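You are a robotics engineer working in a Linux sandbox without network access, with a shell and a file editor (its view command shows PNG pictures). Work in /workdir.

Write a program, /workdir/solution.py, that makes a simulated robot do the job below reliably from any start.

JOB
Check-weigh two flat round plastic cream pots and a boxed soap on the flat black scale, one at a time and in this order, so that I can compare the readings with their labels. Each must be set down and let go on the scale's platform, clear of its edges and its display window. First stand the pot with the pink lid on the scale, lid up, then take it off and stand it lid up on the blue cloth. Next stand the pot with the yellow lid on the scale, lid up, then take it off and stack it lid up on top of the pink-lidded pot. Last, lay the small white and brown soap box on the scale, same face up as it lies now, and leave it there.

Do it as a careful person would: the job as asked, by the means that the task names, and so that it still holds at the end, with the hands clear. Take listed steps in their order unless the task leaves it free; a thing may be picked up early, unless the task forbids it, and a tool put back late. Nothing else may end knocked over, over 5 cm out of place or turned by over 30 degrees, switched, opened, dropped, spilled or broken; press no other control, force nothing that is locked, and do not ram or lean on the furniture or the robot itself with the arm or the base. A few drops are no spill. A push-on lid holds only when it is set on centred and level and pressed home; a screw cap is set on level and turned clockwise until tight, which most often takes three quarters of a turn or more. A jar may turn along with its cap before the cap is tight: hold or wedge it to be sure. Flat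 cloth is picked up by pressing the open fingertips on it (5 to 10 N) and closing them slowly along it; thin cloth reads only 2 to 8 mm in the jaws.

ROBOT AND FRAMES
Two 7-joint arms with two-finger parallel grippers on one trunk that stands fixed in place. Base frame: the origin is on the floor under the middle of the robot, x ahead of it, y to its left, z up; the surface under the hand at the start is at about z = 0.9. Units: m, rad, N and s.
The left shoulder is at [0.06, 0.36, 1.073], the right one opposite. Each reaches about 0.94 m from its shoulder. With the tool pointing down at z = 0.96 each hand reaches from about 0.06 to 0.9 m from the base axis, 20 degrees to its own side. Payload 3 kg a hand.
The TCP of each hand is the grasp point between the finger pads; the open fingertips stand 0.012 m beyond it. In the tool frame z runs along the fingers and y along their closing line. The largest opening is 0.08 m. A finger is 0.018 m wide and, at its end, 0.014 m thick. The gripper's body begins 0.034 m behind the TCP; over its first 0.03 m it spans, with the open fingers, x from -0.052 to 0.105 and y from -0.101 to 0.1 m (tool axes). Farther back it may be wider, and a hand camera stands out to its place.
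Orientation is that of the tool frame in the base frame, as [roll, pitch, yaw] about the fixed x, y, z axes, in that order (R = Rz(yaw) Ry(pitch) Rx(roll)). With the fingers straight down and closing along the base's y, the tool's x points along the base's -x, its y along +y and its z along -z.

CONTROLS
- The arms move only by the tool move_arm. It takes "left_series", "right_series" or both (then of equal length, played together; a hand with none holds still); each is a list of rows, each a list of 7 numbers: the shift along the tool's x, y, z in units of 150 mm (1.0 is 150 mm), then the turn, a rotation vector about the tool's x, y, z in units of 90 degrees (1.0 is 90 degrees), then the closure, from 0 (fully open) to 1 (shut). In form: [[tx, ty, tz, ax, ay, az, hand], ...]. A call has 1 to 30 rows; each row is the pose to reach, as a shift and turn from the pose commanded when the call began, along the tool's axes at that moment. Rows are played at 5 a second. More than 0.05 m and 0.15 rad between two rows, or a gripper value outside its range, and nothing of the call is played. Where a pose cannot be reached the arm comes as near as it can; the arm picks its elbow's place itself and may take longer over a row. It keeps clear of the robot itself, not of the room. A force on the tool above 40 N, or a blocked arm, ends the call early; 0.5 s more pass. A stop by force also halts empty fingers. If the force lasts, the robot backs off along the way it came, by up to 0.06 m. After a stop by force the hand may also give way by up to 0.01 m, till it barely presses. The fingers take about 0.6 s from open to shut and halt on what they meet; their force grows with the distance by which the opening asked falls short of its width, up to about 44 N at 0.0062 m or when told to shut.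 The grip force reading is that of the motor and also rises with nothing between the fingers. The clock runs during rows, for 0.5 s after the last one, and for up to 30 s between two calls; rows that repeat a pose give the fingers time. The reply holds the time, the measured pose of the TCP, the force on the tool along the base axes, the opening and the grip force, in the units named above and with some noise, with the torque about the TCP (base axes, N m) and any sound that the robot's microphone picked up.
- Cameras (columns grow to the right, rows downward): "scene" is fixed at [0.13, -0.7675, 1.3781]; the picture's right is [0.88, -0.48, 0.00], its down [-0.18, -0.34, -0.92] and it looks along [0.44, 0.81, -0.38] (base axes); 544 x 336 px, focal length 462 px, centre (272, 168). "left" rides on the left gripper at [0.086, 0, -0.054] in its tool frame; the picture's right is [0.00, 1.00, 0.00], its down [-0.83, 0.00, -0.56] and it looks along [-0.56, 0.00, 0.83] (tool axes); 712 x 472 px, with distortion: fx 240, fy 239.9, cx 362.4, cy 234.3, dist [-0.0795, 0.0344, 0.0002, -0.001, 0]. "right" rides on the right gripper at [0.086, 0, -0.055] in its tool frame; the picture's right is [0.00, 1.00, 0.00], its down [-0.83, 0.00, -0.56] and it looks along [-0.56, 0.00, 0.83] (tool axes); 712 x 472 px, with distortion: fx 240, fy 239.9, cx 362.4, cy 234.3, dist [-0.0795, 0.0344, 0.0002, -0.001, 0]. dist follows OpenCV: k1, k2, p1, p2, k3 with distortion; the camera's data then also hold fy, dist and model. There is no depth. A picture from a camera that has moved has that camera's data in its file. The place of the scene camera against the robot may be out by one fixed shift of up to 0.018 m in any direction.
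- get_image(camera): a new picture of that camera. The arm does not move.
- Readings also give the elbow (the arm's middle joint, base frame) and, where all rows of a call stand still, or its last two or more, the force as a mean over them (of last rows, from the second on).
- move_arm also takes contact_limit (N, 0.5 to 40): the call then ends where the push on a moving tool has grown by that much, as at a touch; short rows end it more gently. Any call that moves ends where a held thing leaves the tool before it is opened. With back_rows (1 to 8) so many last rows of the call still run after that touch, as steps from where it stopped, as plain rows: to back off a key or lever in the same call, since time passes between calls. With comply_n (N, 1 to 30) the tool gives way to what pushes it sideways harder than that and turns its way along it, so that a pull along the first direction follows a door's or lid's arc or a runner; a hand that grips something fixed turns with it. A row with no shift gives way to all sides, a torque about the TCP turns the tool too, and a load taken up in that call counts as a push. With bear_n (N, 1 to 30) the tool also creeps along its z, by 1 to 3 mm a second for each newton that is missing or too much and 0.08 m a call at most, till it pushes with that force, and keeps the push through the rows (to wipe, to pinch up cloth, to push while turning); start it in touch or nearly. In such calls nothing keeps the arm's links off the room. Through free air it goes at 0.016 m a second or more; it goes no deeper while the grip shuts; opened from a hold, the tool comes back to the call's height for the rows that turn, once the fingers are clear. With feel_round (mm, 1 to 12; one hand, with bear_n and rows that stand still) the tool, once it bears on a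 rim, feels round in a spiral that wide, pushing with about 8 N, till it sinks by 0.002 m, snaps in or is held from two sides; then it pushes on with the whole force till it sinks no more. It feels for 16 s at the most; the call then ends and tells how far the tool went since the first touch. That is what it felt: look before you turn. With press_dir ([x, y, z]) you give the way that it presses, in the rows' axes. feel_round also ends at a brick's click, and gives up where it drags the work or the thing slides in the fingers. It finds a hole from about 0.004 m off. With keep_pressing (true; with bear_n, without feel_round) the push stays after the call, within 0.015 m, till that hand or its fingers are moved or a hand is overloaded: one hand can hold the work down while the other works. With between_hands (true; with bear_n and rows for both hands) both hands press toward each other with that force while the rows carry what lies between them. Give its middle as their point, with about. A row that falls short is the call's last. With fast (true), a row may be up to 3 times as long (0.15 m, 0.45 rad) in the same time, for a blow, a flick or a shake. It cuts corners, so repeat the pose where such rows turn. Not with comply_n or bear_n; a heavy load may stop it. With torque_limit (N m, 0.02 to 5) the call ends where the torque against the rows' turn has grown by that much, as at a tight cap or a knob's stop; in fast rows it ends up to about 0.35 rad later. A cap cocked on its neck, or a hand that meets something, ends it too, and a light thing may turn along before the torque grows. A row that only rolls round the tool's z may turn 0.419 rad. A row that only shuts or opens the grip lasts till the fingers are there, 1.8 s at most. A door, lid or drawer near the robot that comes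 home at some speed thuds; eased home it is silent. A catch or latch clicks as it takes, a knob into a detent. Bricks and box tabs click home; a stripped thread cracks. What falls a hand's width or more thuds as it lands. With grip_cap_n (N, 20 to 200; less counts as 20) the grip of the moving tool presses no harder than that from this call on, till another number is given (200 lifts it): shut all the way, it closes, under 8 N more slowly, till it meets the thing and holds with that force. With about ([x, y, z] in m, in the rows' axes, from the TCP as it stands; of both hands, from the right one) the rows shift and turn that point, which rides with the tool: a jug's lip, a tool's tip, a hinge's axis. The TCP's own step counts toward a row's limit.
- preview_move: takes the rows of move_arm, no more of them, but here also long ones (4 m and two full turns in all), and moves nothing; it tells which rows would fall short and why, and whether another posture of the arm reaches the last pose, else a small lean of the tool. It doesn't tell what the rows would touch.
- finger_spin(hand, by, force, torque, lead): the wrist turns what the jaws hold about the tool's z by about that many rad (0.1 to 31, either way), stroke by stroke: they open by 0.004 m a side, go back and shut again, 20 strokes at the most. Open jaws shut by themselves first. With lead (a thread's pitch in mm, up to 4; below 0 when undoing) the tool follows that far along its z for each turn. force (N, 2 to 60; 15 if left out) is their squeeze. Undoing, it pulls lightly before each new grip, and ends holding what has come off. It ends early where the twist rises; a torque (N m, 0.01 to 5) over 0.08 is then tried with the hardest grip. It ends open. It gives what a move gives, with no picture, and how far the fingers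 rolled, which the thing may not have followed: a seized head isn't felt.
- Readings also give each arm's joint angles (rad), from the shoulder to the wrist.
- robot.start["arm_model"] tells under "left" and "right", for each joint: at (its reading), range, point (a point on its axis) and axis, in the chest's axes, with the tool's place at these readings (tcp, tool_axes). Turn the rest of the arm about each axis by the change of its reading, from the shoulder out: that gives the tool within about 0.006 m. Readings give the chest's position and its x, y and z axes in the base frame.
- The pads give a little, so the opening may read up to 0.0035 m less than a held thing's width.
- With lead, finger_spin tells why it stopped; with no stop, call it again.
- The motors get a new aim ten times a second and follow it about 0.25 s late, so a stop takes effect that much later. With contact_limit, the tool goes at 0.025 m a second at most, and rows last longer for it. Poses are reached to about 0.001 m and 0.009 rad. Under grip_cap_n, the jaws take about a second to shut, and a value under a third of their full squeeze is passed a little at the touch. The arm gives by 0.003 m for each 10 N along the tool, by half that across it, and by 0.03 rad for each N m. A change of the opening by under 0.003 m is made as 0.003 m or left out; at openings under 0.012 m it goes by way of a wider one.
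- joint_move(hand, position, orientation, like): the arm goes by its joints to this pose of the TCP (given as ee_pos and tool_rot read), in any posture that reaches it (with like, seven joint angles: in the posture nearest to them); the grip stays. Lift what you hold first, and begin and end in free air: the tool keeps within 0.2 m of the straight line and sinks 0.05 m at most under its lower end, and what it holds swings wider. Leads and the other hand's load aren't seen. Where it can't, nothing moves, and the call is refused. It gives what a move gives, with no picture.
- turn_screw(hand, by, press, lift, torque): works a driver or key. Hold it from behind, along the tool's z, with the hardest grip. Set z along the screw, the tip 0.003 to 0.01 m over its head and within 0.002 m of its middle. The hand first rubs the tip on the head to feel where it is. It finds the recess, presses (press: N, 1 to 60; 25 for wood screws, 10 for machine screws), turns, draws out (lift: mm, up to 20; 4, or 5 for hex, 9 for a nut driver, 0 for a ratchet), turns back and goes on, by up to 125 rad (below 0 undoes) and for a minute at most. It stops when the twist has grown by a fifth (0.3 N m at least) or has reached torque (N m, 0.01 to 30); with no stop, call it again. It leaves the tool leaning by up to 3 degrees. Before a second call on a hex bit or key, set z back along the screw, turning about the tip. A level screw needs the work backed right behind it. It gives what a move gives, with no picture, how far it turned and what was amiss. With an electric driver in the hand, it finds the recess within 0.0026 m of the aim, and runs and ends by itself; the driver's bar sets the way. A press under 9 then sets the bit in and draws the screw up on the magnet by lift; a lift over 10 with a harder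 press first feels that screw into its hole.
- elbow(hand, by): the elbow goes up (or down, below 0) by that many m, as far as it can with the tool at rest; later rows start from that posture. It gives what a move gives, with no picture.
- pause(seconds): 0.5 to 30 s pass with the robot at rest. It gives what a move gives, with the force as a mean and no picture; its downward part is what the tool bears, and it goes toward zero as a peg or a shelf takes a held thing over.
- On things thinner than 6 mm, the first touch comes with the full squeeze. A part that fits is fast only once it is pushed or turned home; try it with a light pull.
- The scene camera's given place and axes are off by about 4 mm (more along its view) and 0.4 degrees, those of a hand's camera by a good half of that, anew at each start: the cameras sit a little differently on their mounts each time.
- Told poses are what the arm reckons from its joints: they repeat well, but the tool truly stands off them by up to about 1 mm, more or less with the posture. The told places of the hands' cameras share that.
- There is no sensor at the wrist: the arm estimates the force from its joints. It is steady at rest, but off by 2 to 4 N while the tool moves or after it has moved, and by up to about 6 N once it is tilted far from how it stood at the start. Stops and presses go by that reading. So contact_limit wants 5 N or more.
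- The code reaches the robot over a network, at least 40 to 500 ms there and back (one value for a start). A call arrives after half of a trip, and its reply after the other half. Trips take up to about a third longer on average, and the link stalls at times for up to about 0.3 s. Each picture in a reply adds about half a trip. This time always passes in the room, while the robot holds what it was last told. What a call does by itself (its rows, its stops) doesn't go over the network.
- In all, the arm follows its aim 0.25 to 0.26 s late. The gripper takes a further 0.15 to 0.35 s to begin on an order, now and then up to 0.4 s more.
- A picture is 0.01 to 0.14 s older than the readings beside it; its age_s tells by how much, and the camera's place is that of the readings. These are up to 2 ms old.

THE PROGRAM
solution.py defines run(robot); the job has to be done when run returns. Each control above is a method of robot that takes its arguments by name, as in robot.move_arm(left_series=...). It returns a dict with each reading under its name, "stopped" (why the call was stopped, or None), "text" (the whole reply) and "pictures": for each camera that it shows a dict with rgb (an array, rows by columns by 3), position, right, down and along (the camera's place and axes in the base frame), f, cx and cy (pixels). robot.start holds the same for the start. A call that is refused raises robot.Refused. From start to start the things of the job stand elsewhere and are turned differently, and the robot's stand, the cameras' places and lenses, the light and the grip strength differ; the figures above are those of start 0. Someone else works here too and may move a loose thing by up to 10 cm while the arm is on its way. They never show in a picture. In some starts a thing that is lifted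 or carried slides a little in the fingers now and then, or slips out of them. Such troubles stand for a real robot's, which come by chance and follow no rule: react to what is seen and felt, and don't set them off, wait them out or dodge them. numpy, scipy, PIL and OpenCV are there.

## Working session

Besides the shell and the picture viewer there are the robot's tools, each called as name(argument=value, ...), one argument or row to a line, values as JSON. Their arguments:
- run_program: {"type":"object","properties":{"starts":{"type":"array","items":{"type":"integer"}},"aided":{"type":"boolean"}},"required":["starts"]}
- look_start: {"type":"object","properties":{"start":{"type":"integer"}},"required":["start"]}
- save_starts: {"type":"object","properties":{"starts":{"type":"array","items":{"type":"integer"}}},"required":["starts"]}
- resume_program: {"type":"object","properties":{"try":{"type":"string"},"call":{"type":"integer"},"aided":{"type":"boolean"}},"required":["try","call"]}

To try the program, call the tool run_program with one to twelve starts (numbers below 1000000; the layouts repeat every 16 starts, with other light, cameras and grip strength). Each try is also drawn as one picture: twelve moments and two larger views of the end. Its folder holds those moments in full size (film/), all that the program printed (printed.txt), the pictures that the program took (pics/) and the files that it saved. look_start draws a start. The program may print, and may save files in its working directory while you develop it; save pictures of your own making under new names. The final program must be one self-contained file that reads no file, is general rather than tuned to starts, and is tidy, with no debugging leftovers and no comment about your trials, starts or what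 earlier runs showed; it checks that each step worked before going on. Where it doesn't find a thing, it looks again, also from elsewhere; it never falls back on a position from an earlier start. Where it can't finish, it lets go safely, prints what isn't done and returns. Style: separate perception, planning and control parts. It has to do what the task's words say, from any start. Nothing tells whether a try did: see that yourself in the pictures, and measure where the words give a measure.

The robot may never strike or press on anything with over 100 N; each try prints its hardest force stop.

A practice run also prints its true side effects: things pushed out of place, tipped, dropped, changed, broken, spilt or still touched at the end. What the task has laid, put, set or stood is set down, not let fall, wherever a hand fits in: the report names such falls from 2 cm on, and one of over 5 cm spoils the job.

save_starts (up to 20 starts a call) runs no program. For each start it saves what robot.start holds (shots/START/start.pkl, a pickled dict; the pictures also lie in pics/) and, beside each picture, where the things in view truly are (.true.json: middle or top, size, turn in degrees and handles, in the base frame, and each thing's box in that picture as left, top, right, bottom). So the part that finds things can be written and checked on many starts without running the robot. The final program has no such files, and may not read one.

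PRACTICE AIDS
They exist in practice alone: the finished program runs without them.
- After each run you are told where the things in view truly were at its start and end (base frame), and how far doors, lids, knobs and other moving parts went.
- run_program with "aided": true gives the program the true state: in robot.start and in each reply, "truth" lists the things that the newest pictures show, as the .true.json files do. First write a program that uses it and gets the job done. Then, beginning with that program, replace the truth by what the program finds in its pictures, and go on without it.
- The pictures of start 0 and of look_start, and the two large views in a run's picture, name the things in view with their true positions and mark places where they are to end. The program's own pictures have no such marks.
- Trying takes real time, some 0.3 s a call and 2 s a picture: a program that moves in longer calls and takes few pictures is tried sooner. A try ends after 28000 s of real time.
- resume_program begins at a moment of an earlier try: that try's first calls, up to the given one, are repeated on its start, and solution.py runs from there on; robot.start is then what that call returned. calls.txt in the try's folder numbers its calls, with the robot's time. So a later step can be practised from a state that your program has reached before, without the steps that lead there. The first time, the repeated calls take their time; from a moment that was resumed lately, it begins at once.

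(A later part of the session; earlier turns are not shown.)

View /workdir/runs/006_start3/film.png

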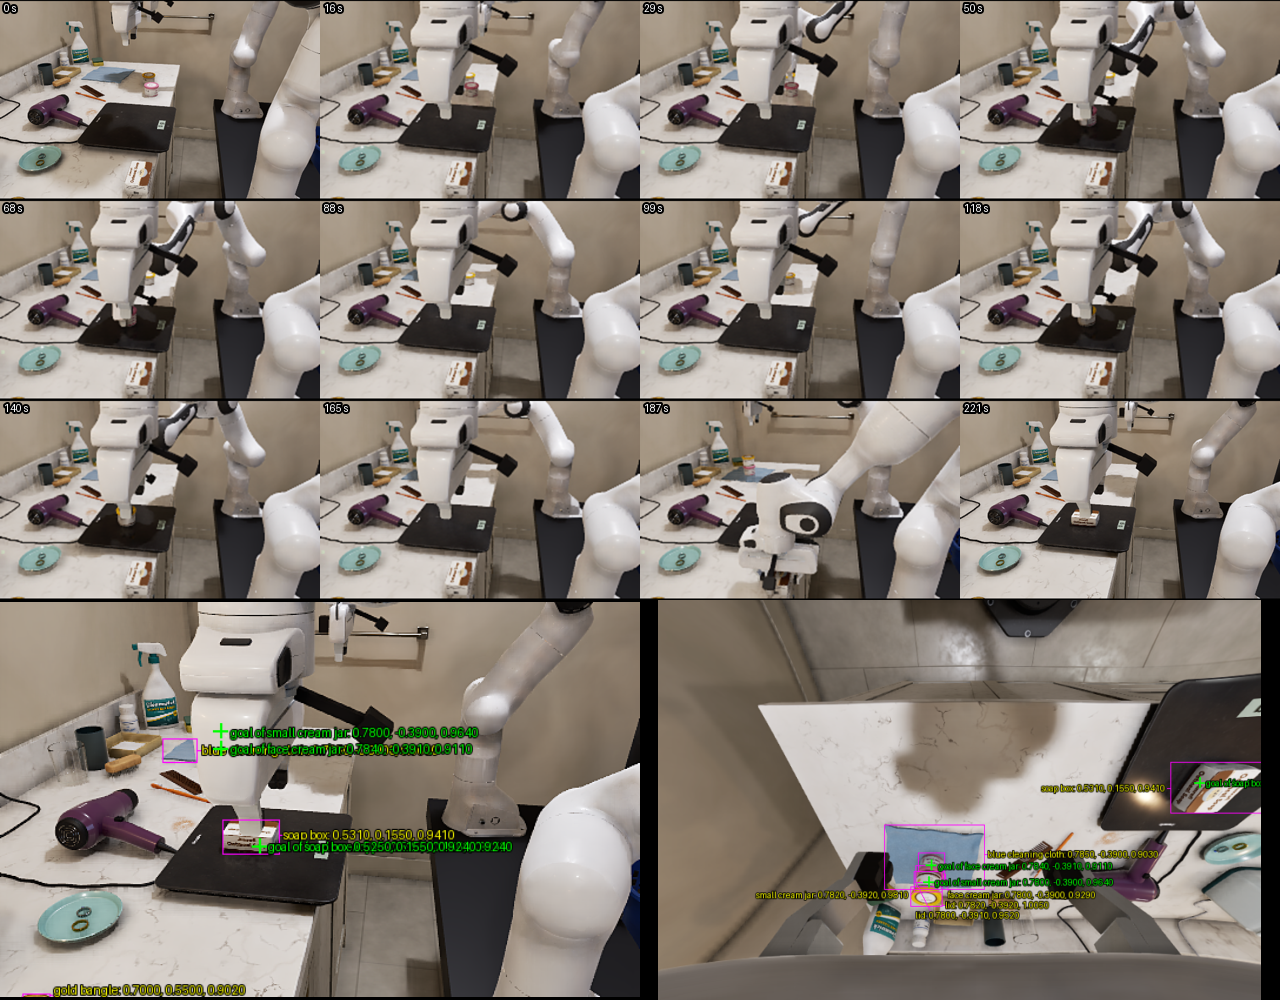

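run_program(
  starts=[16,17,18,19,20,21,22,23,24,25,26,27],
)

```text
start 16: the program ran to its end; ended at 228 s after 121 calls; force stops 0; side effects: none; picture: runs/007_start16/film.png
truly, at the start (base frame, m): face cream jar middle [0.44, -0.1, 0.925], turned -90.0 degrees; bathroom scale pan top [0.475, 0.205, 0.924], turned -90.0 degrees; blue cleaning cloth middle [0.735, -0.34, 0.903], its own corners [[0.627, -0.208, 0.909], [0.602, -0.44, 0.903], [0.837, -0.462, 0.905], [0.86, -0.235, 0.904]], 100% lying open; small cream jar middle [0.48, -0.24, 0.925], turned -90.0 degrees; soap box middle [0.527, 0.47, 0.917], turned -150.0 degrees; lid middle [0.48, -0.24, 0.948], turned -90.0 degrees; dryer switch middle [0.733, 0.21, 0.957], slid to -0.0 (shut 0.0, open 0.012); lid middle [0.44, -0.1, 0.948], turned -90.0 degrees; hair dryer middle [0.726, 0.164, 0.931], turned -90.0 degrees; bathroom scale middle [0.457, 0.205, 0.912], turned -90.0 degrees; sapphire ring middle [0.688, 0.413, 0.906], turned -50.0 degrees; ring dish middle [0.68, 0.43, 0.909], turned -90.0 degrees; gold band ring middle [0.675, 0.444, 0.906], turned -50.0 degrees; comb middle [0.74, -0.095, 0.902], turned -38.0 degrees; dryer cord middle [0.894, 0.239, 0.929]; orange toothbrush middle [0.716, -0.027, 0.904], turned 65.0 degrees
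truly, at the end (base frame, m): face cream jar middle [0.731, -0.343, 0.929], turned -90.0 degrees; bathroom scale pan top [0.475, 0.205, 0.924], turned -90.0 degrees; blue cleaning cloth middle [0.735, -0.34, 0.903], its own corners [[0.627, -0.208, 0.909], [0.602, -0.44, 0.903], [0.837, -0.462, 0.905], [0.86, -0.235, 0.904]], 100% lying open; small cream jar middle [0.734, -0.341, 0.981], turned -90.0 degrees; soap box middle [0.48, 0.203, 0.941], turned 180.0 degrees; lid middle [0.734, -0.341, 1.005], turned -90.0 degrees; gold bangle middle [0.65, 0.6, 0.902], turned -50.0 degrees; lid middle [0.731, -0.343, 0.952], turned -90.0 degrees; gold band ring middle [0.675, 0.444, 0.906], turned -50.0 degrees; ring dish middle [0.68, 0.43, 0.909], turned -90.0 degrees; sapphire ring middle [0.688, 0.413, 0.906], turned -50.0 degrees; cleaner start key middle [0.759, 0.558, 0.97], slid to -0.0 (shut 0.0, open 0.002); bathroom scale middle [0.457, 0.205, 0.912], turned -90.0 degrees; tumbler middle [0.66, 0.76, 0.946], turned -90.0 degrees
truly, parts that move: dryer switch slides from 0 (shut) to 12 (open) mm: -0 at the start, -0 to -0 on the way, -0 at the end; cleaner start key slides from 0 (shut) to 2 (open) mm: -0 at the start, -0 to -0 on the way, -0 at the end; top dressing drawer slides from 0 (shut) to 420 (open) mm: 0 at the start, 0 to 0 on the way, 0 at the end; spray bottle trigger turns from 0 (shut) to 20 (open) degrees: -0 at the start, -0 to -0 on the way, -0 at the end; cleaner lid turns from 0 (shut) to 100 (open) degrees: -0 at the start, -0 to -0 on the way, -0 at the end
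Done: find the scale, the cloth and the pots.
Done: weigh the pink-lidded pot.
Done: stand the pink-lidded pot on the blue cloth.
Done: weigh the yellow-lidded pot.
Done: stack the yellow-lidded pot on the pink-lidded one.
Done: lay the soap box on the scale.
Done: check the stack once more.

start 17: the program ran to its end; ended at 205 s after 127 calls; force stops 0; side effects: none; picture: runs/007_start17/film.png
truly, at the start (base frame, m): face cream jar middle [0.44, -0.2, 0.925], turned -90.0 degrees; bathroom scale pan top [0.475, 0.105, 0.924], turned -90.0 degrees; blue cleaning cloth middle [0.735, -0.44, 0.903], its own corners [[0.627, -0.308, 0.909], [0.602, -0.54, 0.903], [0.837, -0.562, 0.905], [0.86, -0.335, 0.904]], 100% lying open; small cream jar middle [0.48, -0.34, 0.925], turned -90.0 degrees; soap box middle [0.496, 0.324, 0.917], turned -114.0 degrees; lid middle [0.48, -0.34, 0.948], turned -90.0 degrees; bathroom scale middle [0.457, 0.105, 0.912], turned -90.0 degrees; dryer switch middle [0.733, 0.11, 0.957], slid to -0.0 (shut 0.0, open 0.012); lid middle [0.44, -0.2, 0.948], turned -90.0 degrees; hair dryer middle [0.726, 0.065, 0.931], turned -90.0 degrees; sapphire ring middle [0.688, 0.313, 0.906], turned -50.0 degrees; ring dish middle [0.68, 0.33, 0.909], turned -90.0 degrees; comb middle [0.74, -0.195, 0.902], turned -38.0 degrees; gold band ring middle [0.675, 0.344, 0.906], turned -50.0 degrees; orange toothbrush middle [0.716, -0.126, 0.904], turned 65.0 degrees; dryer cord middle [0.894, 0.139, 0.929]
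truly, at the end (base frame, m): face cream jar middle [0.733, -0.441, 0.929], turned -90.0 degrees; bathroom scale pan top [0.475, 0.105, 0.924], turned -90.0 degrees; blue cleaning cloth middle [0.735, -0.44, 0.903], its own corners [[0.627, -0.308, 0.909], [0.602, -0.54, 0.903], [0.837, -0.562, 0.905], [0.86, -0.335, 0.904]], 100% lying open; small cream jar middle [0.734, -0.441, 0.982], turned -90.0 degrees; soap box middle [0.486, 0.106, 0.941], turned 180.0 degrees; gold bangle middle [0.65, 0.5, 0.902], turned -50.0 degrees; lid middle [0.734, -0.441, 1.005], turned -90.0 degrees; tumbler middle [0.66, 0.66, 0.946], turned -90.0 degrees; lid middle [0.733, -0.441, 0.952], turned -90.0 degrees; cleaner start key middle [0.759, 0.458, 0.97], slid to -0.0 (shut 0.0, open 0.002); gold band ring middle [0.675, 0.344, 0.906], turned -50.0 degrees; ring dish middle [0.68, 0.33, 0.909], turned -90.0 degrees; comb middle [0.74, -0.195, 0.902], turned -38.0 degrees
truly, parts that move: dryer switch slides from 0 (shut) to 12 (open) mm: -0 at the start, -0 to -0 on the way, -0 at the end; cleaner start key slides from 0 (shut) to 2 (open) mm: -0 at the start, -0 to -0 on the way, -0 at the end; top dressing drawer slides from 0 (shut) to 420 (open) mm: 0 at the start, 0 to 0 on the way, 0 at the end; spray bottle trigger turns from 0 (shut) to 20 (open) degrees: -0 at the start, -0 to -0 on the way, -0 at the end; cleaner lid turns from 0 (shut) to 100 (open) degrees: -0 at the start, -0 to -0 on the way, -0 at the end
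Done: find the scale, the cloth and the pots.
Done: weigh the pink-lidded pot.
Done: stand the pink-lidded pot on the blue cloth.
Done: weigh the yellow-lidded pot.
Done: stack the yellow-lidded pot on the pink-lidded one.
Done: lay the soap box on the scale.
Done: check the stack once more.

start 18: the program ran to its end; ended at 199 s after 120 calls; force stops 0; side effects: none; picture: runs/007_start18/film.png
truly, at the start (base frame, m): face cream jar middle [0.49, -0.2, 0.925], turned -90.0 degrees; bathroom scale pan top [0.525, 0.105, 0.924], turned -90.0 degrees; blue cleaning cloth middle [0.785, -0.44, 0.903], its own corners [[0.677, -0.309, 0.909], [0.652, -0.54, 0.903], [0.887, -0.562, 0.905], [0.91, -0.335, 0.904]], 100% lying open; small cream jar middle [0.53, -0.34, 0.925], turned -90.0 degrees; soap box middle [0.454, 0.358, 0.917], turned 0.0 degrees; lid middle [0.53, -0.34, 0.948], turned -90.0 degrees; bathroom scale middle [0.507, 0.105, 0.912], turned -90.0 degrees; dryer switch middle [0.783, 0.11, 0.957], slid to -0.0 (shut 0.0, open 0.012); lid middle [0.49, -0.2, 0.948], turned -90.0 degrees; sapphire ring middle [0.738, 0.313, 0.906], turned -50.0 degrees; ring dish middle [0.73, 0.33, 0.909], turned -90.0 degrees; hair dryer middle [0.776, 0.064, 0.931], turned -90.0 degrees; gold band ring middle [0.725, 0.344, 0.906], turned -50.0 degrees; comb middle [0.79, -0.195, 0.902], turned -38.0 degrees; cleaner start key middle [0.809, 0.458, 0.97], slid to -0.0 (shut 0.0, open 0.002); dryer cord middle [0.944, 0.139, 0.929]
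truly, at the end (base frame, m): face cream jar middle [0.785, -0.443, 0.928], turned -90.0 degrees; bathroom scale pan top [0.525, 0.105, 0.924], turned -90.0 degrees; blue cleaning cloth middle [0.785, -0.44, 0.903], its own corners [[0.677, -0.309, 0.909], [0.652, -0.54, 0.903], [0.887, -0.562, 0.905], [0.91, -0.335, 0.904]], 100% lying open; small cream jar middle [0.785, -0.444, 0.981], turned -90.0 degrees; soap box middle [0.531, 0.104, 0.941], turned 0.0 degrees; gold bangle middle [0.7, 0.5, 0.902], turned -50.0 degrees; tumbler middle [0.71, 0.66, 0.946], turned -90.0 degrees; lid middle [0.785, -0.444, 1.005], turned -90.0 degrees
truly, parts that move: dryer switch slides from 0 (shut) to 12 (open) mm: -0 at the start, -0 to -0 on the way, -0 at the end; cleaner start key slides from 0 (shut) to 2 (open) mm: -0 at the start, -0 to -0 on the way, -0 at the end; top dressing drawer slides from 0 (shut) to 420 (open) mm: 0 at the start, 0 to 0 on the way, 0 at the end; spray bottle trigger turns from 0 (shut) to 20 (open) degrees: -0 at the start, -0 to -0 on the way, -0 at the end
Done: find the scale, the cloth and the pots.
Done: weigh the pink-lidded pot.
Done: stand the pink-lidded pot on the blue cloth.
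Done: weigh the yellow-lidded pot.
Done: stack the yellow-lidded pot on the pink-lidded one.
Done: lay the soap box on the scale.
Done: check the stack once more.

start 19: the program ran to its end; ended at 207 s after 121 calls; force stops 0; side effects: none; picture: runs/007_start19/film.png
truly, at the start (base frame, m): face cream jar middle [0.49, -0.15, 0.925], turned -90.0 degrees; bathroom scale pan top [0.525, 0.155, 0.924], turned -90.0 degrees; blue cleaning cloth middle [0.785, -0.39, 0.903], its own corners [[0.677, -0.259, 0.909], [0.652, -0.49, 0.903], [0.887, -0.512, 0.905], [0.91, -0.285, 0.904]], 100% lying open; small cream jar middle [0.53, -0.29, 0.925], turned -90.0 degrees; soap box middle [0.421, 0.418, 0.917], turned -88.0 degrees; lid middle [0.53, -0.29, 0.948], turned -90.0 degrees; lid middle [0.49, -0.15, 0.948], turned -90.0 degrees; dryer switch middle [0.783, 0.16, 0.957], slid to -0.0 (shut 0.0, open 0.012); bathroom scale middle [0.507, 0.155, 0.912], turned -90.0 degrees; comb middle [0.79, -0.145, 0.902], turned -38.0 degrees; sapphire ring middle [0.738, 0.363, 0.906], turned -50.0 degrees; ring dish middle [0.73, 0.38, 0.909], turned -90.0 degrees; hair dryer middle [0.776, 0.114, 0.931], turned -90.0 degrees; gold band ring middle [0.725, 0.394, 0.906], turned -50.0 degrees; orange toothbrush middle [0.766, -0.077, 0.904], turned 65.0 degrees; cleaner start key middle [0.809, 0.508, 0.97], slid to -0.0 (shut 0.0, open 0.002)
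truly, at the end (base frame, m): face cream jar middle [0.786, -0.39, 0.929], turned -90.0 degrees; bathroom scale pan top [0.525, 0.155, 0.924], turned -90.0 degrees; blue cleaning cloth middle [0.785, -0.39, 0.903], its own corners [[0.677, -0.259, 0.909], [0.652, -0.49, 0.903], [0.887, -0.512, 0.905], [0.91, -0.285, 0.904]], 100% lying open; small cream jar middle [0.787, -0.389, 0.982], turned -90.0 degrees; soap box middle [0.529, 0.155, 0.941], turned 0.0 degrees; gold bangle middle [0.7, 0.55, 0.902], turned -50.0 degrees; lid middle [0.787, -0.389, 1.005], turned -90.0 degrees; lid middle [0.786, -0.39, 0.952], turned -90.0 degrees
truly, parts that move: dryer switch slides from 0 (shut) to 12 (open) mm: -0 at the start, -0 to -0 on the way, -0 at the end; cleaner start key slides from 0 (shut) to 2 (open) mm: -0 at the start, -0 to -0 on the way, -0 at the end; top dressing drawer slides from 0 (shut) to 420 (open) mm: 0 at the start, 0 to 0 on the way, 0 at the end; spray bottle trigger turns from 0 (shut) to 20 (open) degrees: -0 at the start, -0 to -0 on the way, -0 at the end
Done: find the scale, the cloth and the pots.
Done: weigh the pink-lidded pot.
Done: stand the pink-lidded pot on the blue cloth.
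Done: weigh the yellow-lidded pot.
Done: stack the yellow-lidded pot on the pink-lidded one.
Done: lay the soap box on the scale.
Done: check the stack once more.

start 20: the program ran to its end; ended at 237 s after 122 calls; force stops 0; side effects: none; picture: runs/007_start20/film.png
truly, at the start (base frame, m): face cream jar middle [0.49, -0.15, 0.925], turned -90.0 degrees; bathroom scale pan top [0.525, 0.155, 0.924], turned -90.0 degrees; blue cleaning cloth middle [0.785, -0.39, 0.903], its own corners [[0.677, -0.259, 0.909], [0.652, -0.49, 0.903], [0.887, -0.512, 0.905], [0.91, -0.285, 0.904]], 100% lying open; small cream jar middle [0.53, -0.29, 0.925], turned -90.0 degrees; soap box middle [0.485, 0.387, 0.917], turned 10.0 degrees; lid middle [0.53, -0.29, 0.948], turned -90.0 degrees; lid middle [0.49, -0.15, 0.948], turned -90.0 degrees; dryer switch middle [0.783, 0.16, 0.957], slid to -0.0 (shut 0.0, open 0.012); bathroom scale middle [0.507, 0.155, 0.912], turned -90.0 degrees; hair dryer middle [0.776, 0.114, 0.931], turned -90.0 degrees; sapphire ring middle [0.738, 0.363, 0.906], turned -50.0 degrees; ring dish middle [0.73, 0.38, 0.909], turned -90.0 degrees; gold band ring middle [0.725, 0.394, 0.906], turned -50.0 degrees; comb middle [0.79, -0.145, 0.902], turned -38.0 degrees; orange toothbrush middle [0.766, -0.077, 0.904], turned 65.0 degrees; dryer cord middle [0.944, 0.189, 0.929]
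truly, at the end (base frame, m): face cream jar middle [0.786, -0.392, 0.929], turned -90.0 degrees; bathroom scale pan top [0.525, 0.155, 0.924], turned -90.0 degrees; blue cleaning cloth middle [0.785, -0.39, 0.903], its own corners [[0.677, -0.259, 0.909], [0.652, -0.49, 0.903], [0.887, -0.512, 0.905], [0.91, -0.285, 0.904]], 100% lying open; small cream jar middle [0.787, -0.392, 0.981], turned -90.0 degrees; soap box middle [0.531, 0.154, 0.941], turned 0.0 degrees; gold bangle middle [0.7, 0.55, 0.902], turned -50.0 degrees; lid middle [0.787, -0.392, 1.005], turned -90.0 degrees
truly, parts that move: dryer switch slides from 0 (shut) to 12 (open) mm: -0 at the start, -0 to -0 on the way, -0 at the end; top dressing drawer slides from 0 (shut) to 420 (open) mm: 0 at the start, 0 to 0 on the way, 0 at the end; spray bottle trigger turns from 0 (shut) to 20 (open) degrees: -0 at the start, -0 to -0 on the way, -0 at the end
Done: find the scale, the cloth and the pots.
Done: weigh the pink-lidded pot.
Done: stand the pink-lidded pot on the blue cloth.
Done: weigh the yellow-lidded pot.
Done: stack the yellow-lidded pot on the pink-lidded one.
Done: lay the soap box on the scale.
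Done: check the stack once more.

start 21: the program ran to its end; ended at 224 s after 123 calls; force stops 0; side effects: none; picture: runs/007_start21/film.png
truly, at the start (base frame, m): face cream jar middle [0.44, -0.2, 0.925], turned -90.0 degrees; bathroom scale pan top [0.475, 0.105, 0.924], turned -90.0 degrees; blue cleaning cloth middle [0.735, -0.44, 0.903], its own corners [[0.627, -0.308, 0.909], [0.602, -0.54, 0.903], [0.837, -0.562, 0.905], [0.86, -0.335, 0.904]], 100% lying open; small cream jar middle [0.48, -0.34, 0.925], turned -90.0 degrees; soap box middle [0.479, 0.359, 0.917], turned -14.0 degrees; dryer switch middle [0.733, 0.11, 0.957], slid to -0.0 (shut 0.0, open 0.012); lid middle [0.48, -0.34, 0.948], turned -90.0 degrees; hair dryer middle [0.726, 0.065, 0.931], turned -90.0 degrees; bathroom scale middle [0.457, 0.105, 0.912], turned -90.0 degrees; lid middle [0.44, -0.2, 0.948], turned -90.0 degrees; sapphire ring middle [0.688, 0.313, 0.906], turned -50.0 degrees; orange toothbrush middle [0.716, -0.126, 0.904], turned 65.0 degrees; ring dish middle [0.68, 0.33, 0.909], turned -90.0 degrees; gold band ring middle [0.675, 0.344, 0.906], turned -50.0 degrees; dryer cord middle [0.894, 0.139, 0.929]; comb middle [0.74, -0.195, 0.902], turned -38.0 degrees
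truly, at the end (base frame, m): face cream jar middle [0.738, -0.444, 0.929], turned -90.0 degrees; bathroom scale pan top [0.475, 0.105, 0.924], turned -90.0 degrees; blue cleaning cloth middle [0.735, -0.44, 0.903], its own corners [[0.627, -0.308, 0.909], [0.602, -0.54, 0.903], [0.837, -0.562, 0.905], [0.86, -0.335, 0.904]], 100% lying open; small cream jar middle [0.738, -0.446, 0.981], turned -90.0 degrees; soap box middle [0.483, 0.104, 0.941], turned 0.0 degrees; gold bangle middle [0.65, 0.5, 0.902], turned -50.0 degrees; lid middle [0.738, -0.446, 1.005], turned -90.0 degrees; tumbler middle [0.66, 0.66, 0.946], turned -90.0 degrees; lid middle [0.738, -0.444, 0.952], turned -90.0 degrees; cleaner start key middle [0.759, 0.458, 0.97], slid to -0.0 (shut 0.0, open 0.002); gold band ring middle [0.675, 0.344, 0.906], turned -50.0 degrees; ring dish middle [0.68, 0.33, 0.909], turned -90.0 degrees; comb middle [0.74, -0.195, 0.902], turned -38.0 degrees
truly, parts that move: dryer switch slides from 0 (shut) to 12 (open) mm: -0 at the start, -0 to -0 on the way, -0 at the end; cleaner start key slides from 0 (shut) to 2 (open) mm: -0 at the start, -0 to -0 on the way, -0 at the end; spray bottle trigger turns from 0 (shut) to 20 (open) degrees: -0 at the start, -0 to -0 on the way, -0 at the end; cleaner lid turns from 0 (shut) to 100 (open) degrees: -0 at the start, -0 to -0 on the way, -0 at the end
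Done: find the scale, the cloth and the pots.
Done: weigh the pink-lidded pot.
Done: stand the pink-lidded pot on the blue cloth.
Done: weigh the yellow-lidded pot.
Done: stack the yellow-lidded pot on the pink-lidded one.
Done: lay the soap box on the scale.
Done: check the stack once more.

start 22: the program ran to its end; ended at 194 s after 122 calls; force stops 0; side effects: none; picture: runs/007_start22/film.png
truly, at the start (base frame, m): face cream jar middle [0.49, -0.2, 0.925], turned -90.0 degrees; bathroom scale pan top [0.525, 0.105, 0.924], turned -90.0 degrees; blue cleaning cloth middle [0.785, -0.44, 0.903], its own corners [[0.677, -0.308, 0.909], [0.652, -0.54, 0.903], [0.887, -0.562, 0.905], [0.91, -0.335, 0.904]], 100% lying open; small cream jar middle [0.53, -0.34, 0.925], turned -90.0 degrees; soap box middle [0.503, 0.359, 0.917], turned -173.0 degrees; lid middle [0.53, -0.34, 0.948], turned -90.0 degrees; lid middle [0.49, -0.2, 0.948], turned -90.0 degrees; bathroom scale middle [0.507, 0.105, 0.912], turned -90.0 degrees; dryer switch middle [0.783, 0.11, 0.957], slid to -0.0 (shut 0.0, open 0.012); comb middle [0.79, -0.195, 0.902], turned -38.0 degrees; orange toothbrush middle [0.766, -0.126, 0.904], turned 65.0 degrees; sapphire ring middle [0.738, 0.313, 0.906], turned -50.0 degrees; ring dish middle [0.73, 0.33, 0.909], turned -90.0 degrees; gold band ring middle [0.725, 0.344, 0.906], turned -50.0 degrees; hair dryer middle [0.776, 0.065, 0.931], turned -90.0 degrees
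truly, at the end (base frame, m): face cream jar middle [0.777, -0.442, 0.929], turned -89.0 degrees; bathroom scale pan top [0.525, 0.105, 0.924], turned -90.0 degrees; blue cleaning cloth middle [0.785, -0.44, 0.903], its own corners [[0.677, -0.308, 0.909], [0.652, -0.54, 0.903], [0.887, -0.562, 0.905], [0.91, -0.335, 0.904]], 100% lying open; small cream jar middle [0.776, -0.442, 0.981], turned -90.0 degrees; soap box middle [0.527, 0.106, 0.941], turned 180.0 degrees; gold bangle middle [0.7, 0.5, 0.902], turned -50.0 degrees; lid middle [0.776, -0.442, 1.005], turned -90.0 degrees; tumbler middle [0.71, 0.66, 0.946], turned -90.0 degrees
truly, parts that move: dryer switch slides from 0 (shut) to 12 (open) mm: -0 at the start, -0 to -0 on the way, -0 at the end; top dressing drawer slides from 0 (shut) to 420 (open) mm: 0 at the start, 0 to 0 on the way, 0 at the end; spray bottle trigger turns from 0 (shut) to 20 (open) degrees: -0 at the start, -0 to -0 on the way, -0 at the end; cleaner start key slides from 0 (shut) to 2 (open) mm: -0 at the start, -0 to -0 on the way, -0 at the end
Done: find the scale, the cloth and the pots.
Done: weigh the pink-lidded pot.
Done: stand the pink-lidded pot on the blue cloth.
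Done: weigh the yellow-lidded pot.
Done: stack the yellow-lidded pot on the pink-lidded one.
Done: lay the soap box on the scale.
Done: check the stack once more.

start 23: the program ran to its end; ended at 262 s after 144 calls; force stops 0; side effects: none; picture: runs/007_start23/film.png
truly, at the start (base frame, m): face cream jar middle [0.49, -0.2, 0.925], turned -90.0 degrees; bathroom scale pan top [0.525, 0.105, 0.924], turned -90.0 degrees; blue cleaning cloth middle [0.785, -0.44, 0.903], its own corners [[0.677, -0.308, 0.909], [0.652, -0.54, 0.903], [0.887, -0.562, 0.905], [0.91, -0.335, 0.904]], 100% lying open; small cream jar middle [0.53, -0.34, 0.925], turned -90.0 degrees; soap box middle [0.578, 0.391, 0.917], turned 90.0 degrees; lid middle [0.53, -0.34, 0.948], turned -90.0 degrees; bathroom scale middle [0.507, 0.105, 0.912], turned -90.0 degrees; lid middle [0.49, -0.2, 0.948], turned -90.0 degrees; dryer switch middle [0.783, 0.11, 0.957], slid to -0.0 (shut 0.0, open 0.012); hair dryer middle [0.776, 0.065, 0.931], turned -90.0 degrees; sapphire ring middle [0.738, 0.313, 0.906], turned -50.0 degrees; ring dish middle [0.73, 0.33, 0.909], turned -90.0 degrees; gold band ring middle [0.725, 0.344, 0.906], turned -50.0 degrees; comb middle [0.79, -0.195, 0.902], turned -38.0 degrees; orange toothbrush middle [0.766, -0.126, 0.904], turned 65.0 degrees; dryer cord middle [0.944, 0.139, 0.929]
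truly, at the end (base frame, m): face cream jar middle [0.78, -0.443, 0.928], turned -90.0 degrees; bathroom scale pan top [0.525, 0.105, 0.924], turned -90.0 degrees; blue cleaning cloth middle [0.785, -0.44, 0.903], its own corners [[0.677, -0.308, 0.909], [0.652, -0.54, 0.903], [0.887, -0.562, 0.905], [0.91, -0.335, 0.904]], 100% lying open; small cream jar middle [0.782, -0.444, 0.981], turned -90.0 degrees; soap box middle [0.532, 0.105, 0.941], turned -180.0 degrees; gold bangle middle [0.7, 0.5, 0.902], turned -50.0 degrees; tumbler middle [0.71, 0.66, 0.946], turned -90.0 degrees; lid middle [0.782, -0.444, 1.005], turned -90.0 degrees
truly, parts that move: dryer switch slides from 0 (shut) to 12 (open) mm: -0 at the start, -0 to -0 on the way, -0 at the end; top dressing drawer slides from 0 (shut) to 420 (open) mm: 0 at the start, 0 to 0 on the way, 0 at the end; spray bottle trigger turns from 0 (shut) to 20 (open) degrees: -0 at the start, -0 to -0 on the way, -0 at the end; cleaner start key slides from 0 (shut) to 2 (open) mm: -0 at the start, -0 to -0 on the way, -0 at the end; cleaner lid turns from 0 (shut) to 100 (open) degrees: -0 at the start, -0 to -0 on the way, -0 at the end
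Done: find the scale, the cloth and the pots.
Done: weigh the pink-lidded pot.
Done: stand the pink-lidded pot on the blue cloth.
Done: weigh the yellow-lidded pot.
Done: stack the yellow-lidded pot on the pink-lidded one.
The soap box did not get to the scale in the fingers; looking again.
Done: lay the soap box on the scale.
Done: check the stack once more.

start 24: the program ran to its end; ended at 224 s after 125 calls; force stops 0; side effects: none; picture: runs/007_start24/film.png
truly, at the start (base frame, m): face cream jar middle [0.49, -0.15, 0.925], turned -90.0 degrees; bathroom scale pan top [0.525, 0.155, 0.924], turned -90.0 degrees; blue cleaning cloth middle [0.785, -0.39, 0.903], its own corners [[0.677, -0.259, 0.909], [0.652, -0.49, 0.903], [0.887, -0.512, 0.905], [0.91, -0.285, 0.904]], 100% lying open; small cream jar middle [0.53, -0.29, 0.925], turned -90.0 degrees; soap box middle [0.516, 0.428, 0.917], turned 32.0 degrees; lid middle [0.53, -0.29, 0.948], turned -90.0 degrees; dryer switch middle [0.783, 0.16, 0.957], slid to -0.0 (shut 0.0, open 0.012); lid middle [0.49, -0.15, 0.948], turned -90.0 degrees; bathroom scale middle [0.507, 0.155, 0.912], turned -90.0 degrees; hair dryer middle [0.776, 0.114, 0.931], turned -90.0 degrees; comb middle [0.79, -0.145, 0.902], turned -38.0 degrees; sapphire ring middle [0.738, 0.363, 0.906], turned -50.0 degrees; ring dish middle [0.73, 0.38, 0.909], turned -90.0 degrees; gold band ring middle [0.725, 0.394, 0.906], turned -50.0 degrees; orange toothbrush middle [0.766, -0.077, 0.904], turned 65.0 degrees; dryer cord middle [0.944, 0.189, 0.929]
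truly, at the end (base frame, m): face cream jar middle [0.787, -0.392, 0.929], turned -90.0 degrees; bathroom scale pan top [0.525, 0.155, 0.924], turned -90.0 degrees; blue cleaning cloth middle [0.785, -0.39, 0.903], its own corners [[0.677, -0.259, 0.909], [0.652, -0.49, 0.903], [0.887, -0.512, 0.905], [0.91, -0.285, 0.904]], 100% lying open; small cream jar middle [0.788, -0.391, 0.981], turned -90.0 degrees; soap box middle [0.529, 0.154, 0.941], turned 0.0 degrees; gold bangle middle [0.7, 0.55, 0.902], turned -50.0 degrees; lid middle [0.788, -0.391, 1.005], turned -90.0 degrees
truly, parts that move: dryer switch slides from 0 (shut) to 12 (open) mm: -0 at the start, -0 to -0 on the way, -0 at the end; spray bottle trigger turns from 0 (shut) to 20 (open) degrees: -0 at the start, -0 to -0 on the way, -0 at the end; cleaner lid turns from 0 (shut) to 100 (open) degrees: -0 at the start, -0 to -0 on the way, -0 at the end
Done: find the scale, the cloth and the pots.
Done: weigh the pink-lidded pot.
Done: stand the pink-lidded pot on the blue cloth.
Done: weigh the yellow-lidded pot.
Done: stack the yellow-lidded pot on the pink-lidded one.
Done: lay the soap box on the scale.
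Done: check the stack once more.

start 25: the program ran to its end; ended at 210 s after 124 calls; force stops 0; side effects: none; picture: runs/007_start25/film.png
truly, at the start (base frame, m): face cream jar middle [0.49, -0.1, 0.925], turned -90.0 degrees; bathroom scale pan top [0.525, 0.205, 0.924], turned -90.0 degrees; blue cleaning cloth middle [0.785, -0.34, 0.903], its own corners [[0.677, -0.208, 0.909], [0.652, -0.44, 0.903], [0.887, -0.462, 0.905], [0.91, -0.235, 0.904]], 100% lying open; small cream jar middle [0.53, -0.24, 0.925], turned -90.0 degrees; soap box middle [0.474, 0.445, 0.917], turned 45.0 degrees; lid middle [0.53, -0.24, 0.948], turned -90.0 degrees; lid middle [0.49, -0.1, 0.948], turned -90.0 degrees; bathroom scale middle [0.507, 0.205, 0.912], turned -90.0 degrees; dryer switch middle [0.783, 0.21, 0.957], slid to -0.0 (shut 0.0, open 0.012); comb middle [0.79, -0.095, 0.902], turned -38.0 degrees; sapphire ring middle [0.738, 0.413, 0.906], turned -50.0 degrees; ring dish middle [0.73, 0.43, 0.909], turned -90.0 degrees; orange toothbrush middle [0.766, -0.026, 0.904], turned 65.0 degrees; gold band ring middle [0.725, 0.444, 0.906], turned -50.0 degrees; hair dryer middle [0.776, 0.165, 0.931], turned -90.0 degrees; cleaner start key middle [0.809, 0.558, 0.97], slid to -0.0 (shut 0.0, open 0.002)
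truly, at the end (base frame, m): face cream jar middle [0.787, -0.337, 0.928], turned -89.0 degrees; bathroom scale pan top [0.525, 0.205, 0.924], turned -90.0 degrees; blue cleaning cloth middle [0.785, -0.34, 0.903], its own corners [[0.677, -0.208, 0.909], [0.652, -0.44, 0.903], [0.887, -0.462, 0.905], [0.91, -0.235, 0.904]], 100% lying open; small cream jar middle [0.788, -0.337, 0.981], turned -90.0 degrees; soap box middle [0.528, 0.205, 0.941], turned 1.0 degrees; lid middle [0.788, -0.337, 1.005], turned -90.0 degrees; gold bangle middle [0.7, 0.6, 0.902], turned -50.0 degrees; bathroom scale middle [0.507, 0.205, 0.912], turned -90.0 degrees; lid middle [0.787, -0.337, 0.952], turned -89.0 degrees; gold band ring middle [0.725, 0.444, 0.906], turned -50.0 degrees
truly, parts that move: dryer switch slides from 0 (shut) to 12 (open) mm: -0 at the start, -0 to -0 on the way, -0 at the end; cleaner start key slides from 0 (shut) to 2 (open) mm: -0 at the start, -0 to -0 on the way, -0 at the end; top dressing drawer slides from 0 (shut) to 420 (open) mm: 0 at the start, 0 to 0 on the way, 0 at the end; spray bottle trigger turns from 0 (shut) to 20 (open) degrees: -0 at the start, -0 to -0 on the way, -0 at the end
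Done: find the scale, the cloth and the pots.
Done: weigh the pink-lidded pot.
Done: stand the pink-lidded pot on the blue cloth.
Done: weigh the yellow-lidded pot.
Done: stack the yellow-lidded pot on the pink-lidded one.
Done: lay the soap box on the scale.
Done: check the stack once more.

start 26: the program ran to its end; ended at 235 s after 125 calls; force stops 0; side effects: none; picture: runs/007_start26/film.png
truly, at the start (base frame, m): face cream jar middle [0.44, -0.15, 0.925], turned -90.0 degrees; bathroom scale pan top [0.475, 0.155, 0.924], turned -90.0 degrees; blue cleaning cloth middle [0.735, -0.39, 0.903], its own corners [[0.627, -0.258, 0.909], [0.602, -0.49, 0.903], [0.837, -0.512, 0.905], [0.86, -0.285, 0.904]], 100% lying open; small cream jar middle [0.48, -0.29, 0.925], turned -90.0 degrees; soap box middle [0.414, 0.394, 0.917], turned -28.0 degrees; lid middle [0.48, -0.29, 0.948], turned -90.0 degrees; bathroom scale middle [0.457, 0.155, 0.912], turned -90.0 degrees; lid middle [0.44, -0.15, 0.948], turned -90.0 degrees; dryer switch middle [0.733, 0.16, 0.957], slid to -0.0 (shut 0.0, open 0.012); sapphire ring middle [0.688, 0.363, 0.906], turned -50.0 degrees; ring dish middle [0.68, 0.38, 0.909], turned -90.0 degrees; gold band ring middle [0.675, 0.394, 0.906], turned -50.0 degrees; hair dryer middle [0.726, 0.114, 0.931], turned -90.0 degrees; comb middle [0.74, -0.145, 0.902], turned -38.0 degrees; orange toothbrush middle [0.716, -0.077, 0.904], turned 65.0 degrees; cleaner start key middle [0.759, 0.508, 0.97], slid to -0.0 (shut 0.0, open 0.002)
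truly, at the end (base frame, m): face cream jar middle [0.742, -0.401, 0.928], turned -90.0 degrees; bathroom scale pan top [0.475, 0.155, 0.924], turned -90.0 degrees; blue cleaning cloth middle [0.735, -0.39, 0.903], its own corners [[0.627, -0.258, 0.909], [0.602, -0.49, 0.903], [0.837, -0.512, 0.905], [0.86, -0.285, 0.904]], 100% lying open; small cream jar middle [0.743, -0.402, 0.981], turned -90.0 degrees; soap box middle [0.481, 0.154, 0.941], turned 0.0 degrees; lid middle [0.742, -0.402, 1.005], turned -90.0 degrees; gold bangle middle [0.65, 0.55, 0.902], turned -50.0 degrees; lid middle [0.742, -0.401, 0.952], turned -90.0 degrees; tumbler middle [0.66, 0.71, 0.946], turned -90.0 degrees; gold band ring middle [0.675, 0.394, 0.906], turned -50.0 degrees; cleaner start key middle [0.759, 0.508, 0.97], slid to -0.0 (shut 0.0, open 0.002); ring dish middle [0.68, 0.38, 0.909], turned -90.0 degrees; sapphire ring middle [0.688, 0.363, 0.906], turned -50.0 degrees
truly, parts that move: dryer switch slides from 0 (shut) to 12 (open) mm: -0 at the start, -0 to -0 on the way, -0 at the end; cleaner start key slides from 0 (shut) to 2 (open) mm: -0 at the start, -0 to -0 on the way, -0 at the end; spray bottle trigger turns from 0 (shut) to 20 (open) degrees: -0 at the start, -0 to -0 on the way, -0 at the end
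Done: find the scale, the cloth and the pots.
Done: weigh the pink-lidded pot.
Done: stand the pink-lidded pot on the blue cloth.
Done: weigh the yellow-lidded pot.
Done: stack the yellow-lidded pot on the pink-lidded one.
Done: lay the soap box on the scale.
Done: check the stack once more.

start 27: the program ran to its end; ended at 200 s after 127 calls; force stops 0; side effects: none; picture: runs/007_start27/film.png
truly, at the start (base frame, m): face cream jar middle [0.54, -0.1, 0.925], turned -90.0 degrees; bathroom scale pan top [0.575, 0.205, 0.924], turned -90.0 degrees; blue cleaning cloth middle [0.835, -0.34, 0.903], its own corners [[0.727, -0.209, 0.909], [0.702, -0.44, 0.903], [0.937, -0.462, 0.905], [0.96, -0.235, 0.904]], 100% lying open; small cream jar middle [0.58, -0.24, 0.925], turned -90.0 degrees; soap box middle [0.604, 0.478, 0.917], turned -163.0 degrees; lid middle [0.58, -0.24, 0.948], turned -90.0 degrees; bathroom scale middle [0.557, 0.205, 0.912], turned -90.0 degrees; lid middle [0.54, -0.1, 0.948], turned -90.0 degrees; dryer switch middle [0.833, 0.21, 0.957], slid to -0.0 (shut 0.0, open 0.012); sapphire ring middle [0.788, 0.413, 0.906], turned -50.0 degrees; ring dish middle [0.78, 0.43, 0.909], turned -90.0 degrees; gold band ring middle [0.775, 0.444, 0.906], turned -50.0 degrees; hair dryer middle [0.826, 0.164, 0.931], turned -90.0 degrees
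truly, at the end (base frame, m): face cream jar middle [0.814, -0.343, 0.928], turned -90.0 degrees; bathroom scale pan top [0.575, 0.205, 0.924], turned -90.0 degrees; blue cleaning cloth middle [0.835, -0.34, 0.903], its own corners [[0.727, -0.209, 0.909], [0.702, -0.44, 0.903], [0.937, -0.462, 0.905], [0.96, -0.235, 0.904]], 100% lying open; small cream jar middle [0.815, -0.345, 0.981], turned -90.0 degrees; soap box middle [0.577, 0.206, 0.941], turned 180.0 degrees; lid middle [0.815, -0.345, 1.005], turned -90.0 degrees
truly, parts that move: dryer switch slides from 0 (shut) to 12 (open) mm: -0 at the start, -0 to -0 on the way, -0 at the end; top dressing drawer slides from 0 (shut) to 420 (open) mm: 0 at the start, 0 to 0 on the way, 0 at the end; spray bottle trigger turns from 0 (shut) to 20 (open) degrees: -0 at the start, -0 to -0 on the way, -0 at the end; cleaner lid turns from 0 (shut) to 100 (open) degrees: -0 at the start, -0 to -0 on the way, -0 at the end
Done: find the scale, the cloth and the pots.
Done: weigh the pink-lidded pot.
Done: stand the pink-lidded pot on the blue cloth.
Done: weigh the yellow-lidded pot.
Done: stack the yellow-lidded pot on the pink-lidded one.
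Done: lay the soap box on the scale.
Done: check the stack once more.
```

```bash
cd /workdir; tail -62 runs/007_start23/log.txt | cut -c1-260; ls runs/007_start23/pics | tail -14
```

```text
   seen yellow-lidded pot [0.5257 0.1045] foot=0.9240 (size 0.9247) yaw=0.0 the scale score=1.18
144.6 right n=1  [0.5261, 0.1045, 1.0324] yaw=0.002 F=[-1.2, -0.5, 0.5] w=0.0799  
148.8 right n=17 touch [0.5253, 0.104, 0.9522] yaw=-0.008 F=[-0.1, 0.0, 0.9] w=0.0799  
150.9 right n=2  [0.5253, 0.1039, 0.9517] yaw=-0.008 F=[0.0, -0.2, 0.6] w=0.0627  
152.1 right n=2  [0.5251, 0.1047, 0.9746] yaw=-0.007 F=[-1.2, -1.0, -0.5] w=0.0627  
157.1 right n=21  [0.7816, -0.3417, 1.004] yaw=0.005 F=[-0.8, -1.1, -1.4] w=0.0627  
158.1 right n=1  [0.781, -0.3434, 1.007] yaw=-0.002 F=[-1.6, -1.1, -0.8] w=0.0627  
159.1 right n=1  [0.7802, -0.3427, 1.0051] yaw=-0.002 F=[-0.4, -1.7, -1.7] w=0.0627  
look right
   seen pink-lidded pot [ 0.7805 -0.4439] foot=0.9035 (size 0.9055) yaw=0.0 the blue cloth score=1.11
161.8 right n=1  [0.7805, -0.3428, 1.0057] yaw=-0.002 F=[-0.8, -0.1, -1.3] w=0.0627  
163.6 right n=5  [0.7806, -0.4432, 1.0061] yaw=-0.002 F=[-0.3, -0.5, -1.8] w=0.0627  
look right
169.1 right n=19 touch [0.78, -0.4437, 0.9844] yaw=-0.003 F=[-0.7, -0.5, 1.6] w=0.0627 stopped in row 15 (right hand): the force on the tool changed by as much as was asked; the commanded pose now  
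172.5 right n=2  [0.7802, -0.4439, 0.9833] yaw=-0.003 F=[-0.6, -0.2, -0.3] w=0.0799  
174.7 right n=7  [0.7802, -0.4434, 1.0648] yaw=-0.003 F=[-1.1, -0.9, -0.9] w=0.0799  
176.3 right n=4  [0.7309, -0.4442, 1.1999] yaw=0.008 F=[-1.2, 0.5, -0.3] w=0.0799  
look right
   seen yellow-lidded pot [ 0.7817 -0.4437] foot=0.9565 (size 0.9528) yaw=0.0 the pink-lidded pot score=1.13
   seen yellow-lidded pot [ 0.7817 -0.4437] foot=0.9565 (size 0.9528) yaw=0.0 the pink-lidded pot score=1.13
180.3 left n=7  [0.4207, 0.2487, 1.2687] yaw=0.002 F=[-1.9, 0.8, -2.5] w=0.0799  
look left
   seen soap box [0.5786 0.3925] foot=0.9000 (size 0.8761) yaw=89.8 the counter score=0.91
186.6 left n=14  [0.5784, 0.3923, 0.9886] yaw=-1.569 F=[-1.4, -0.6, -3.0] w=0.0799  
look left
   seen soap box [0.5787 0.3921] foot=0.9000 (size 0.8932) yaw=90.1 the counter score=0.94
192.3 left n=14 touch [0.5783, 0.3917, 0.9199] yaw=-1.571 F=[-1.7, -0.8, -1.3] w=0.0799  
194.4 left n=2  [0.5784, 0.3916, 0.9202] yaw=-1.571 F=[-1.6, -0.6, -1.2] w=0.0611  
196.0 left n=4  [0.5784, 0.3924, 0.9664] yaw=-1.571 F=[-1.2, 0.4, -1.7] w=0.0611  
199.6 left n=14  [0.5292, 0.1041, 0.9666] yaw=-0.004 F=[-0.2, 1.0, -2.9] w=0.0614  
200.9 left n=19 touch [0.5293, 0.1044, 0.9666] yaw=-0.007 F=[0.0, 0.6, -1.9] w=0.0614 stopped in row 3 (left hand): the force on the tool changed by as much as was asked; the commanded pose now li 
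202.3 left n=19 touch [0.5294, 0.1043, 0.9665] yaw=0.002 F=[0.1, 0.8, -2.0] w=0.0614 stopped in row 3 (left hand): the force on the tool changed by as much as was asked; the commanded pose now li 
207.3 left n=12  [0.5782, 0.3925, 0.9675] yaw=0.002 F=[-1.9, 0.0, -4.0] w=0.0614  
208.2 left n=1  [0.5794, 0.392, 0.9662] yaw=0.002 F=[-0.3, 0.2, -3.9] w=0.0614  
211.0 left n=19 touch [0.5794, 0.3921, 0.9423] yaw=0.002 F=[-0.4, -2.2, -1.0] w=0.0614 stopped in row 10 (left hand): the force on the tool changed by as much as was asked; the commanded pose now l 
212.3 left n=11 touch [0.5794, 0.3921, 0.9423] yaw=0.002 F=[-0.8, -1.8, -1.2] w=0.0614 stopped in row 2 (left hand): the force on the tool changed by as much as was asked; the commanded pose now li 
213.9 left n=2  [0.5794, 0.3921, 0.9423] yaw=0.002 F=[-0.8, -1.9, -1.1] w=0.0799  
215.9 left n=6  [0.5791, 0.3912, 1.0112] yaw=0.000 F=[-0.5, 1.5, -2.5] w=0.0799  
217.7 left n=5  [0.5299, 0.3931, 1.2] yaw=0.002 F=[-0.4, 1.1, -1.0] w=0.0799  
look left
   seen soap box [0.5715 0.3946] foot=0.9000 (size 0.8833) yaw=178.0 the counter score=0.96
222.1 left n=6  [0.5714, 0.3937, 0.9887] yaw=-0.035 F=[-1.7, -0.6, -1.5] w=0.0799  
look left
   seen soap box [0.5701 0.3929] foot=0.9000 (size 0.8937) yaw=177.5 the counter score=0.92
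225.2 left n=1  [0.5705, 0.3922, 0.9893] yaw=-0.051 F=[-1.4, 1.0, -0.4] w=0.0799  
228.7 left n=14 touch [0.5691, 0.3932, 0.9197] yaw=-0.041 F=[-0.8, 0.6, -2.8] w=0.0799  
230.9 left n=2  [0.5691, 0.3931, 0.92] yaw=-0.041 F=[-0.6, 0.7, -2.9] w=0.0611  
232.5 left n=4  [0.5691, 0.3936, 0.9655] yaw=-0.041 F=[0.4, 0.4, -4.7] w=0.0611  
235.7 left n=12  [0.5297, 0.1042, 0.9669] yaw=-0.004 F=[-1.3, -0.1, -3.8] w=0.0611  
239.3 left n=19 touch [0.5291, 0.1046, 0.9438] yaw=-0.004 F=[-0.9, 0.7, -3.1] w=0.0611 stopped in row 14 (left hand): the force on the tool changed by as much as was asked; the commanded pose now l 
242.7 left n=2  [0.5291, 0.1046, 0.9439] yaw=0.006 F=[-0.8, 1.0, -2.5] w=0.0799  
244.7 left n=6  [0.5286, 0.1048, 1.0125] yaw=0.006 F=[-0.9, -1.2, -3.9] w=0.0799  
246.4 left n=5  [0.4798, 0.1037, 1.2005] yaw=0.001 F=[0.0, -0.7, -2.2] w=0.0799  
look left
   seen soap box [0.5329 0.1077] foot=0.9240 (size 0.9234) yaw=179.4 the scale score=0.95
   seen soap box [0.5329 0.1077] foot=0.9240 (size 0.9234) yaw=179.4 the scale score=0.95
253.7 right n=1  [0.7319, -0.4438, 1.1998] yaw=-0.002 F=[-2.4, 1.3, 1.3] w=0.0799  
look right
   seen yellow-lidded pot [ 0.7816 -0.4436] foot=0.9565 (size 0.9523) yaw=0.0 the pink-lidded pot score=1.14
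   seen yellow-lidded pot [ 0.7816 -0.4436] foot=0.9565 (size 0.9523) yaw=0.0 the pink-lidded pot score=1.14
258.5 left n=11  [0.4012, 0.5203, 1.1993] yaw=-0.004 F=[-2.0, -0.8, -2.8] w=0.0799  
261.8 right n=9  [0.4204, -0.3001, 1.199] yaw=-0.002 F=[-1.9, 0.5, 0.5] w=0.0799  
126_right.json
126_right.png
130_left.json
130_left.png
133_left.json
133_left.png
152_left.json
152_left.png
155_left.json
155_left.png
169_left.json
169_left.png
174_right.json
174_right.png
```

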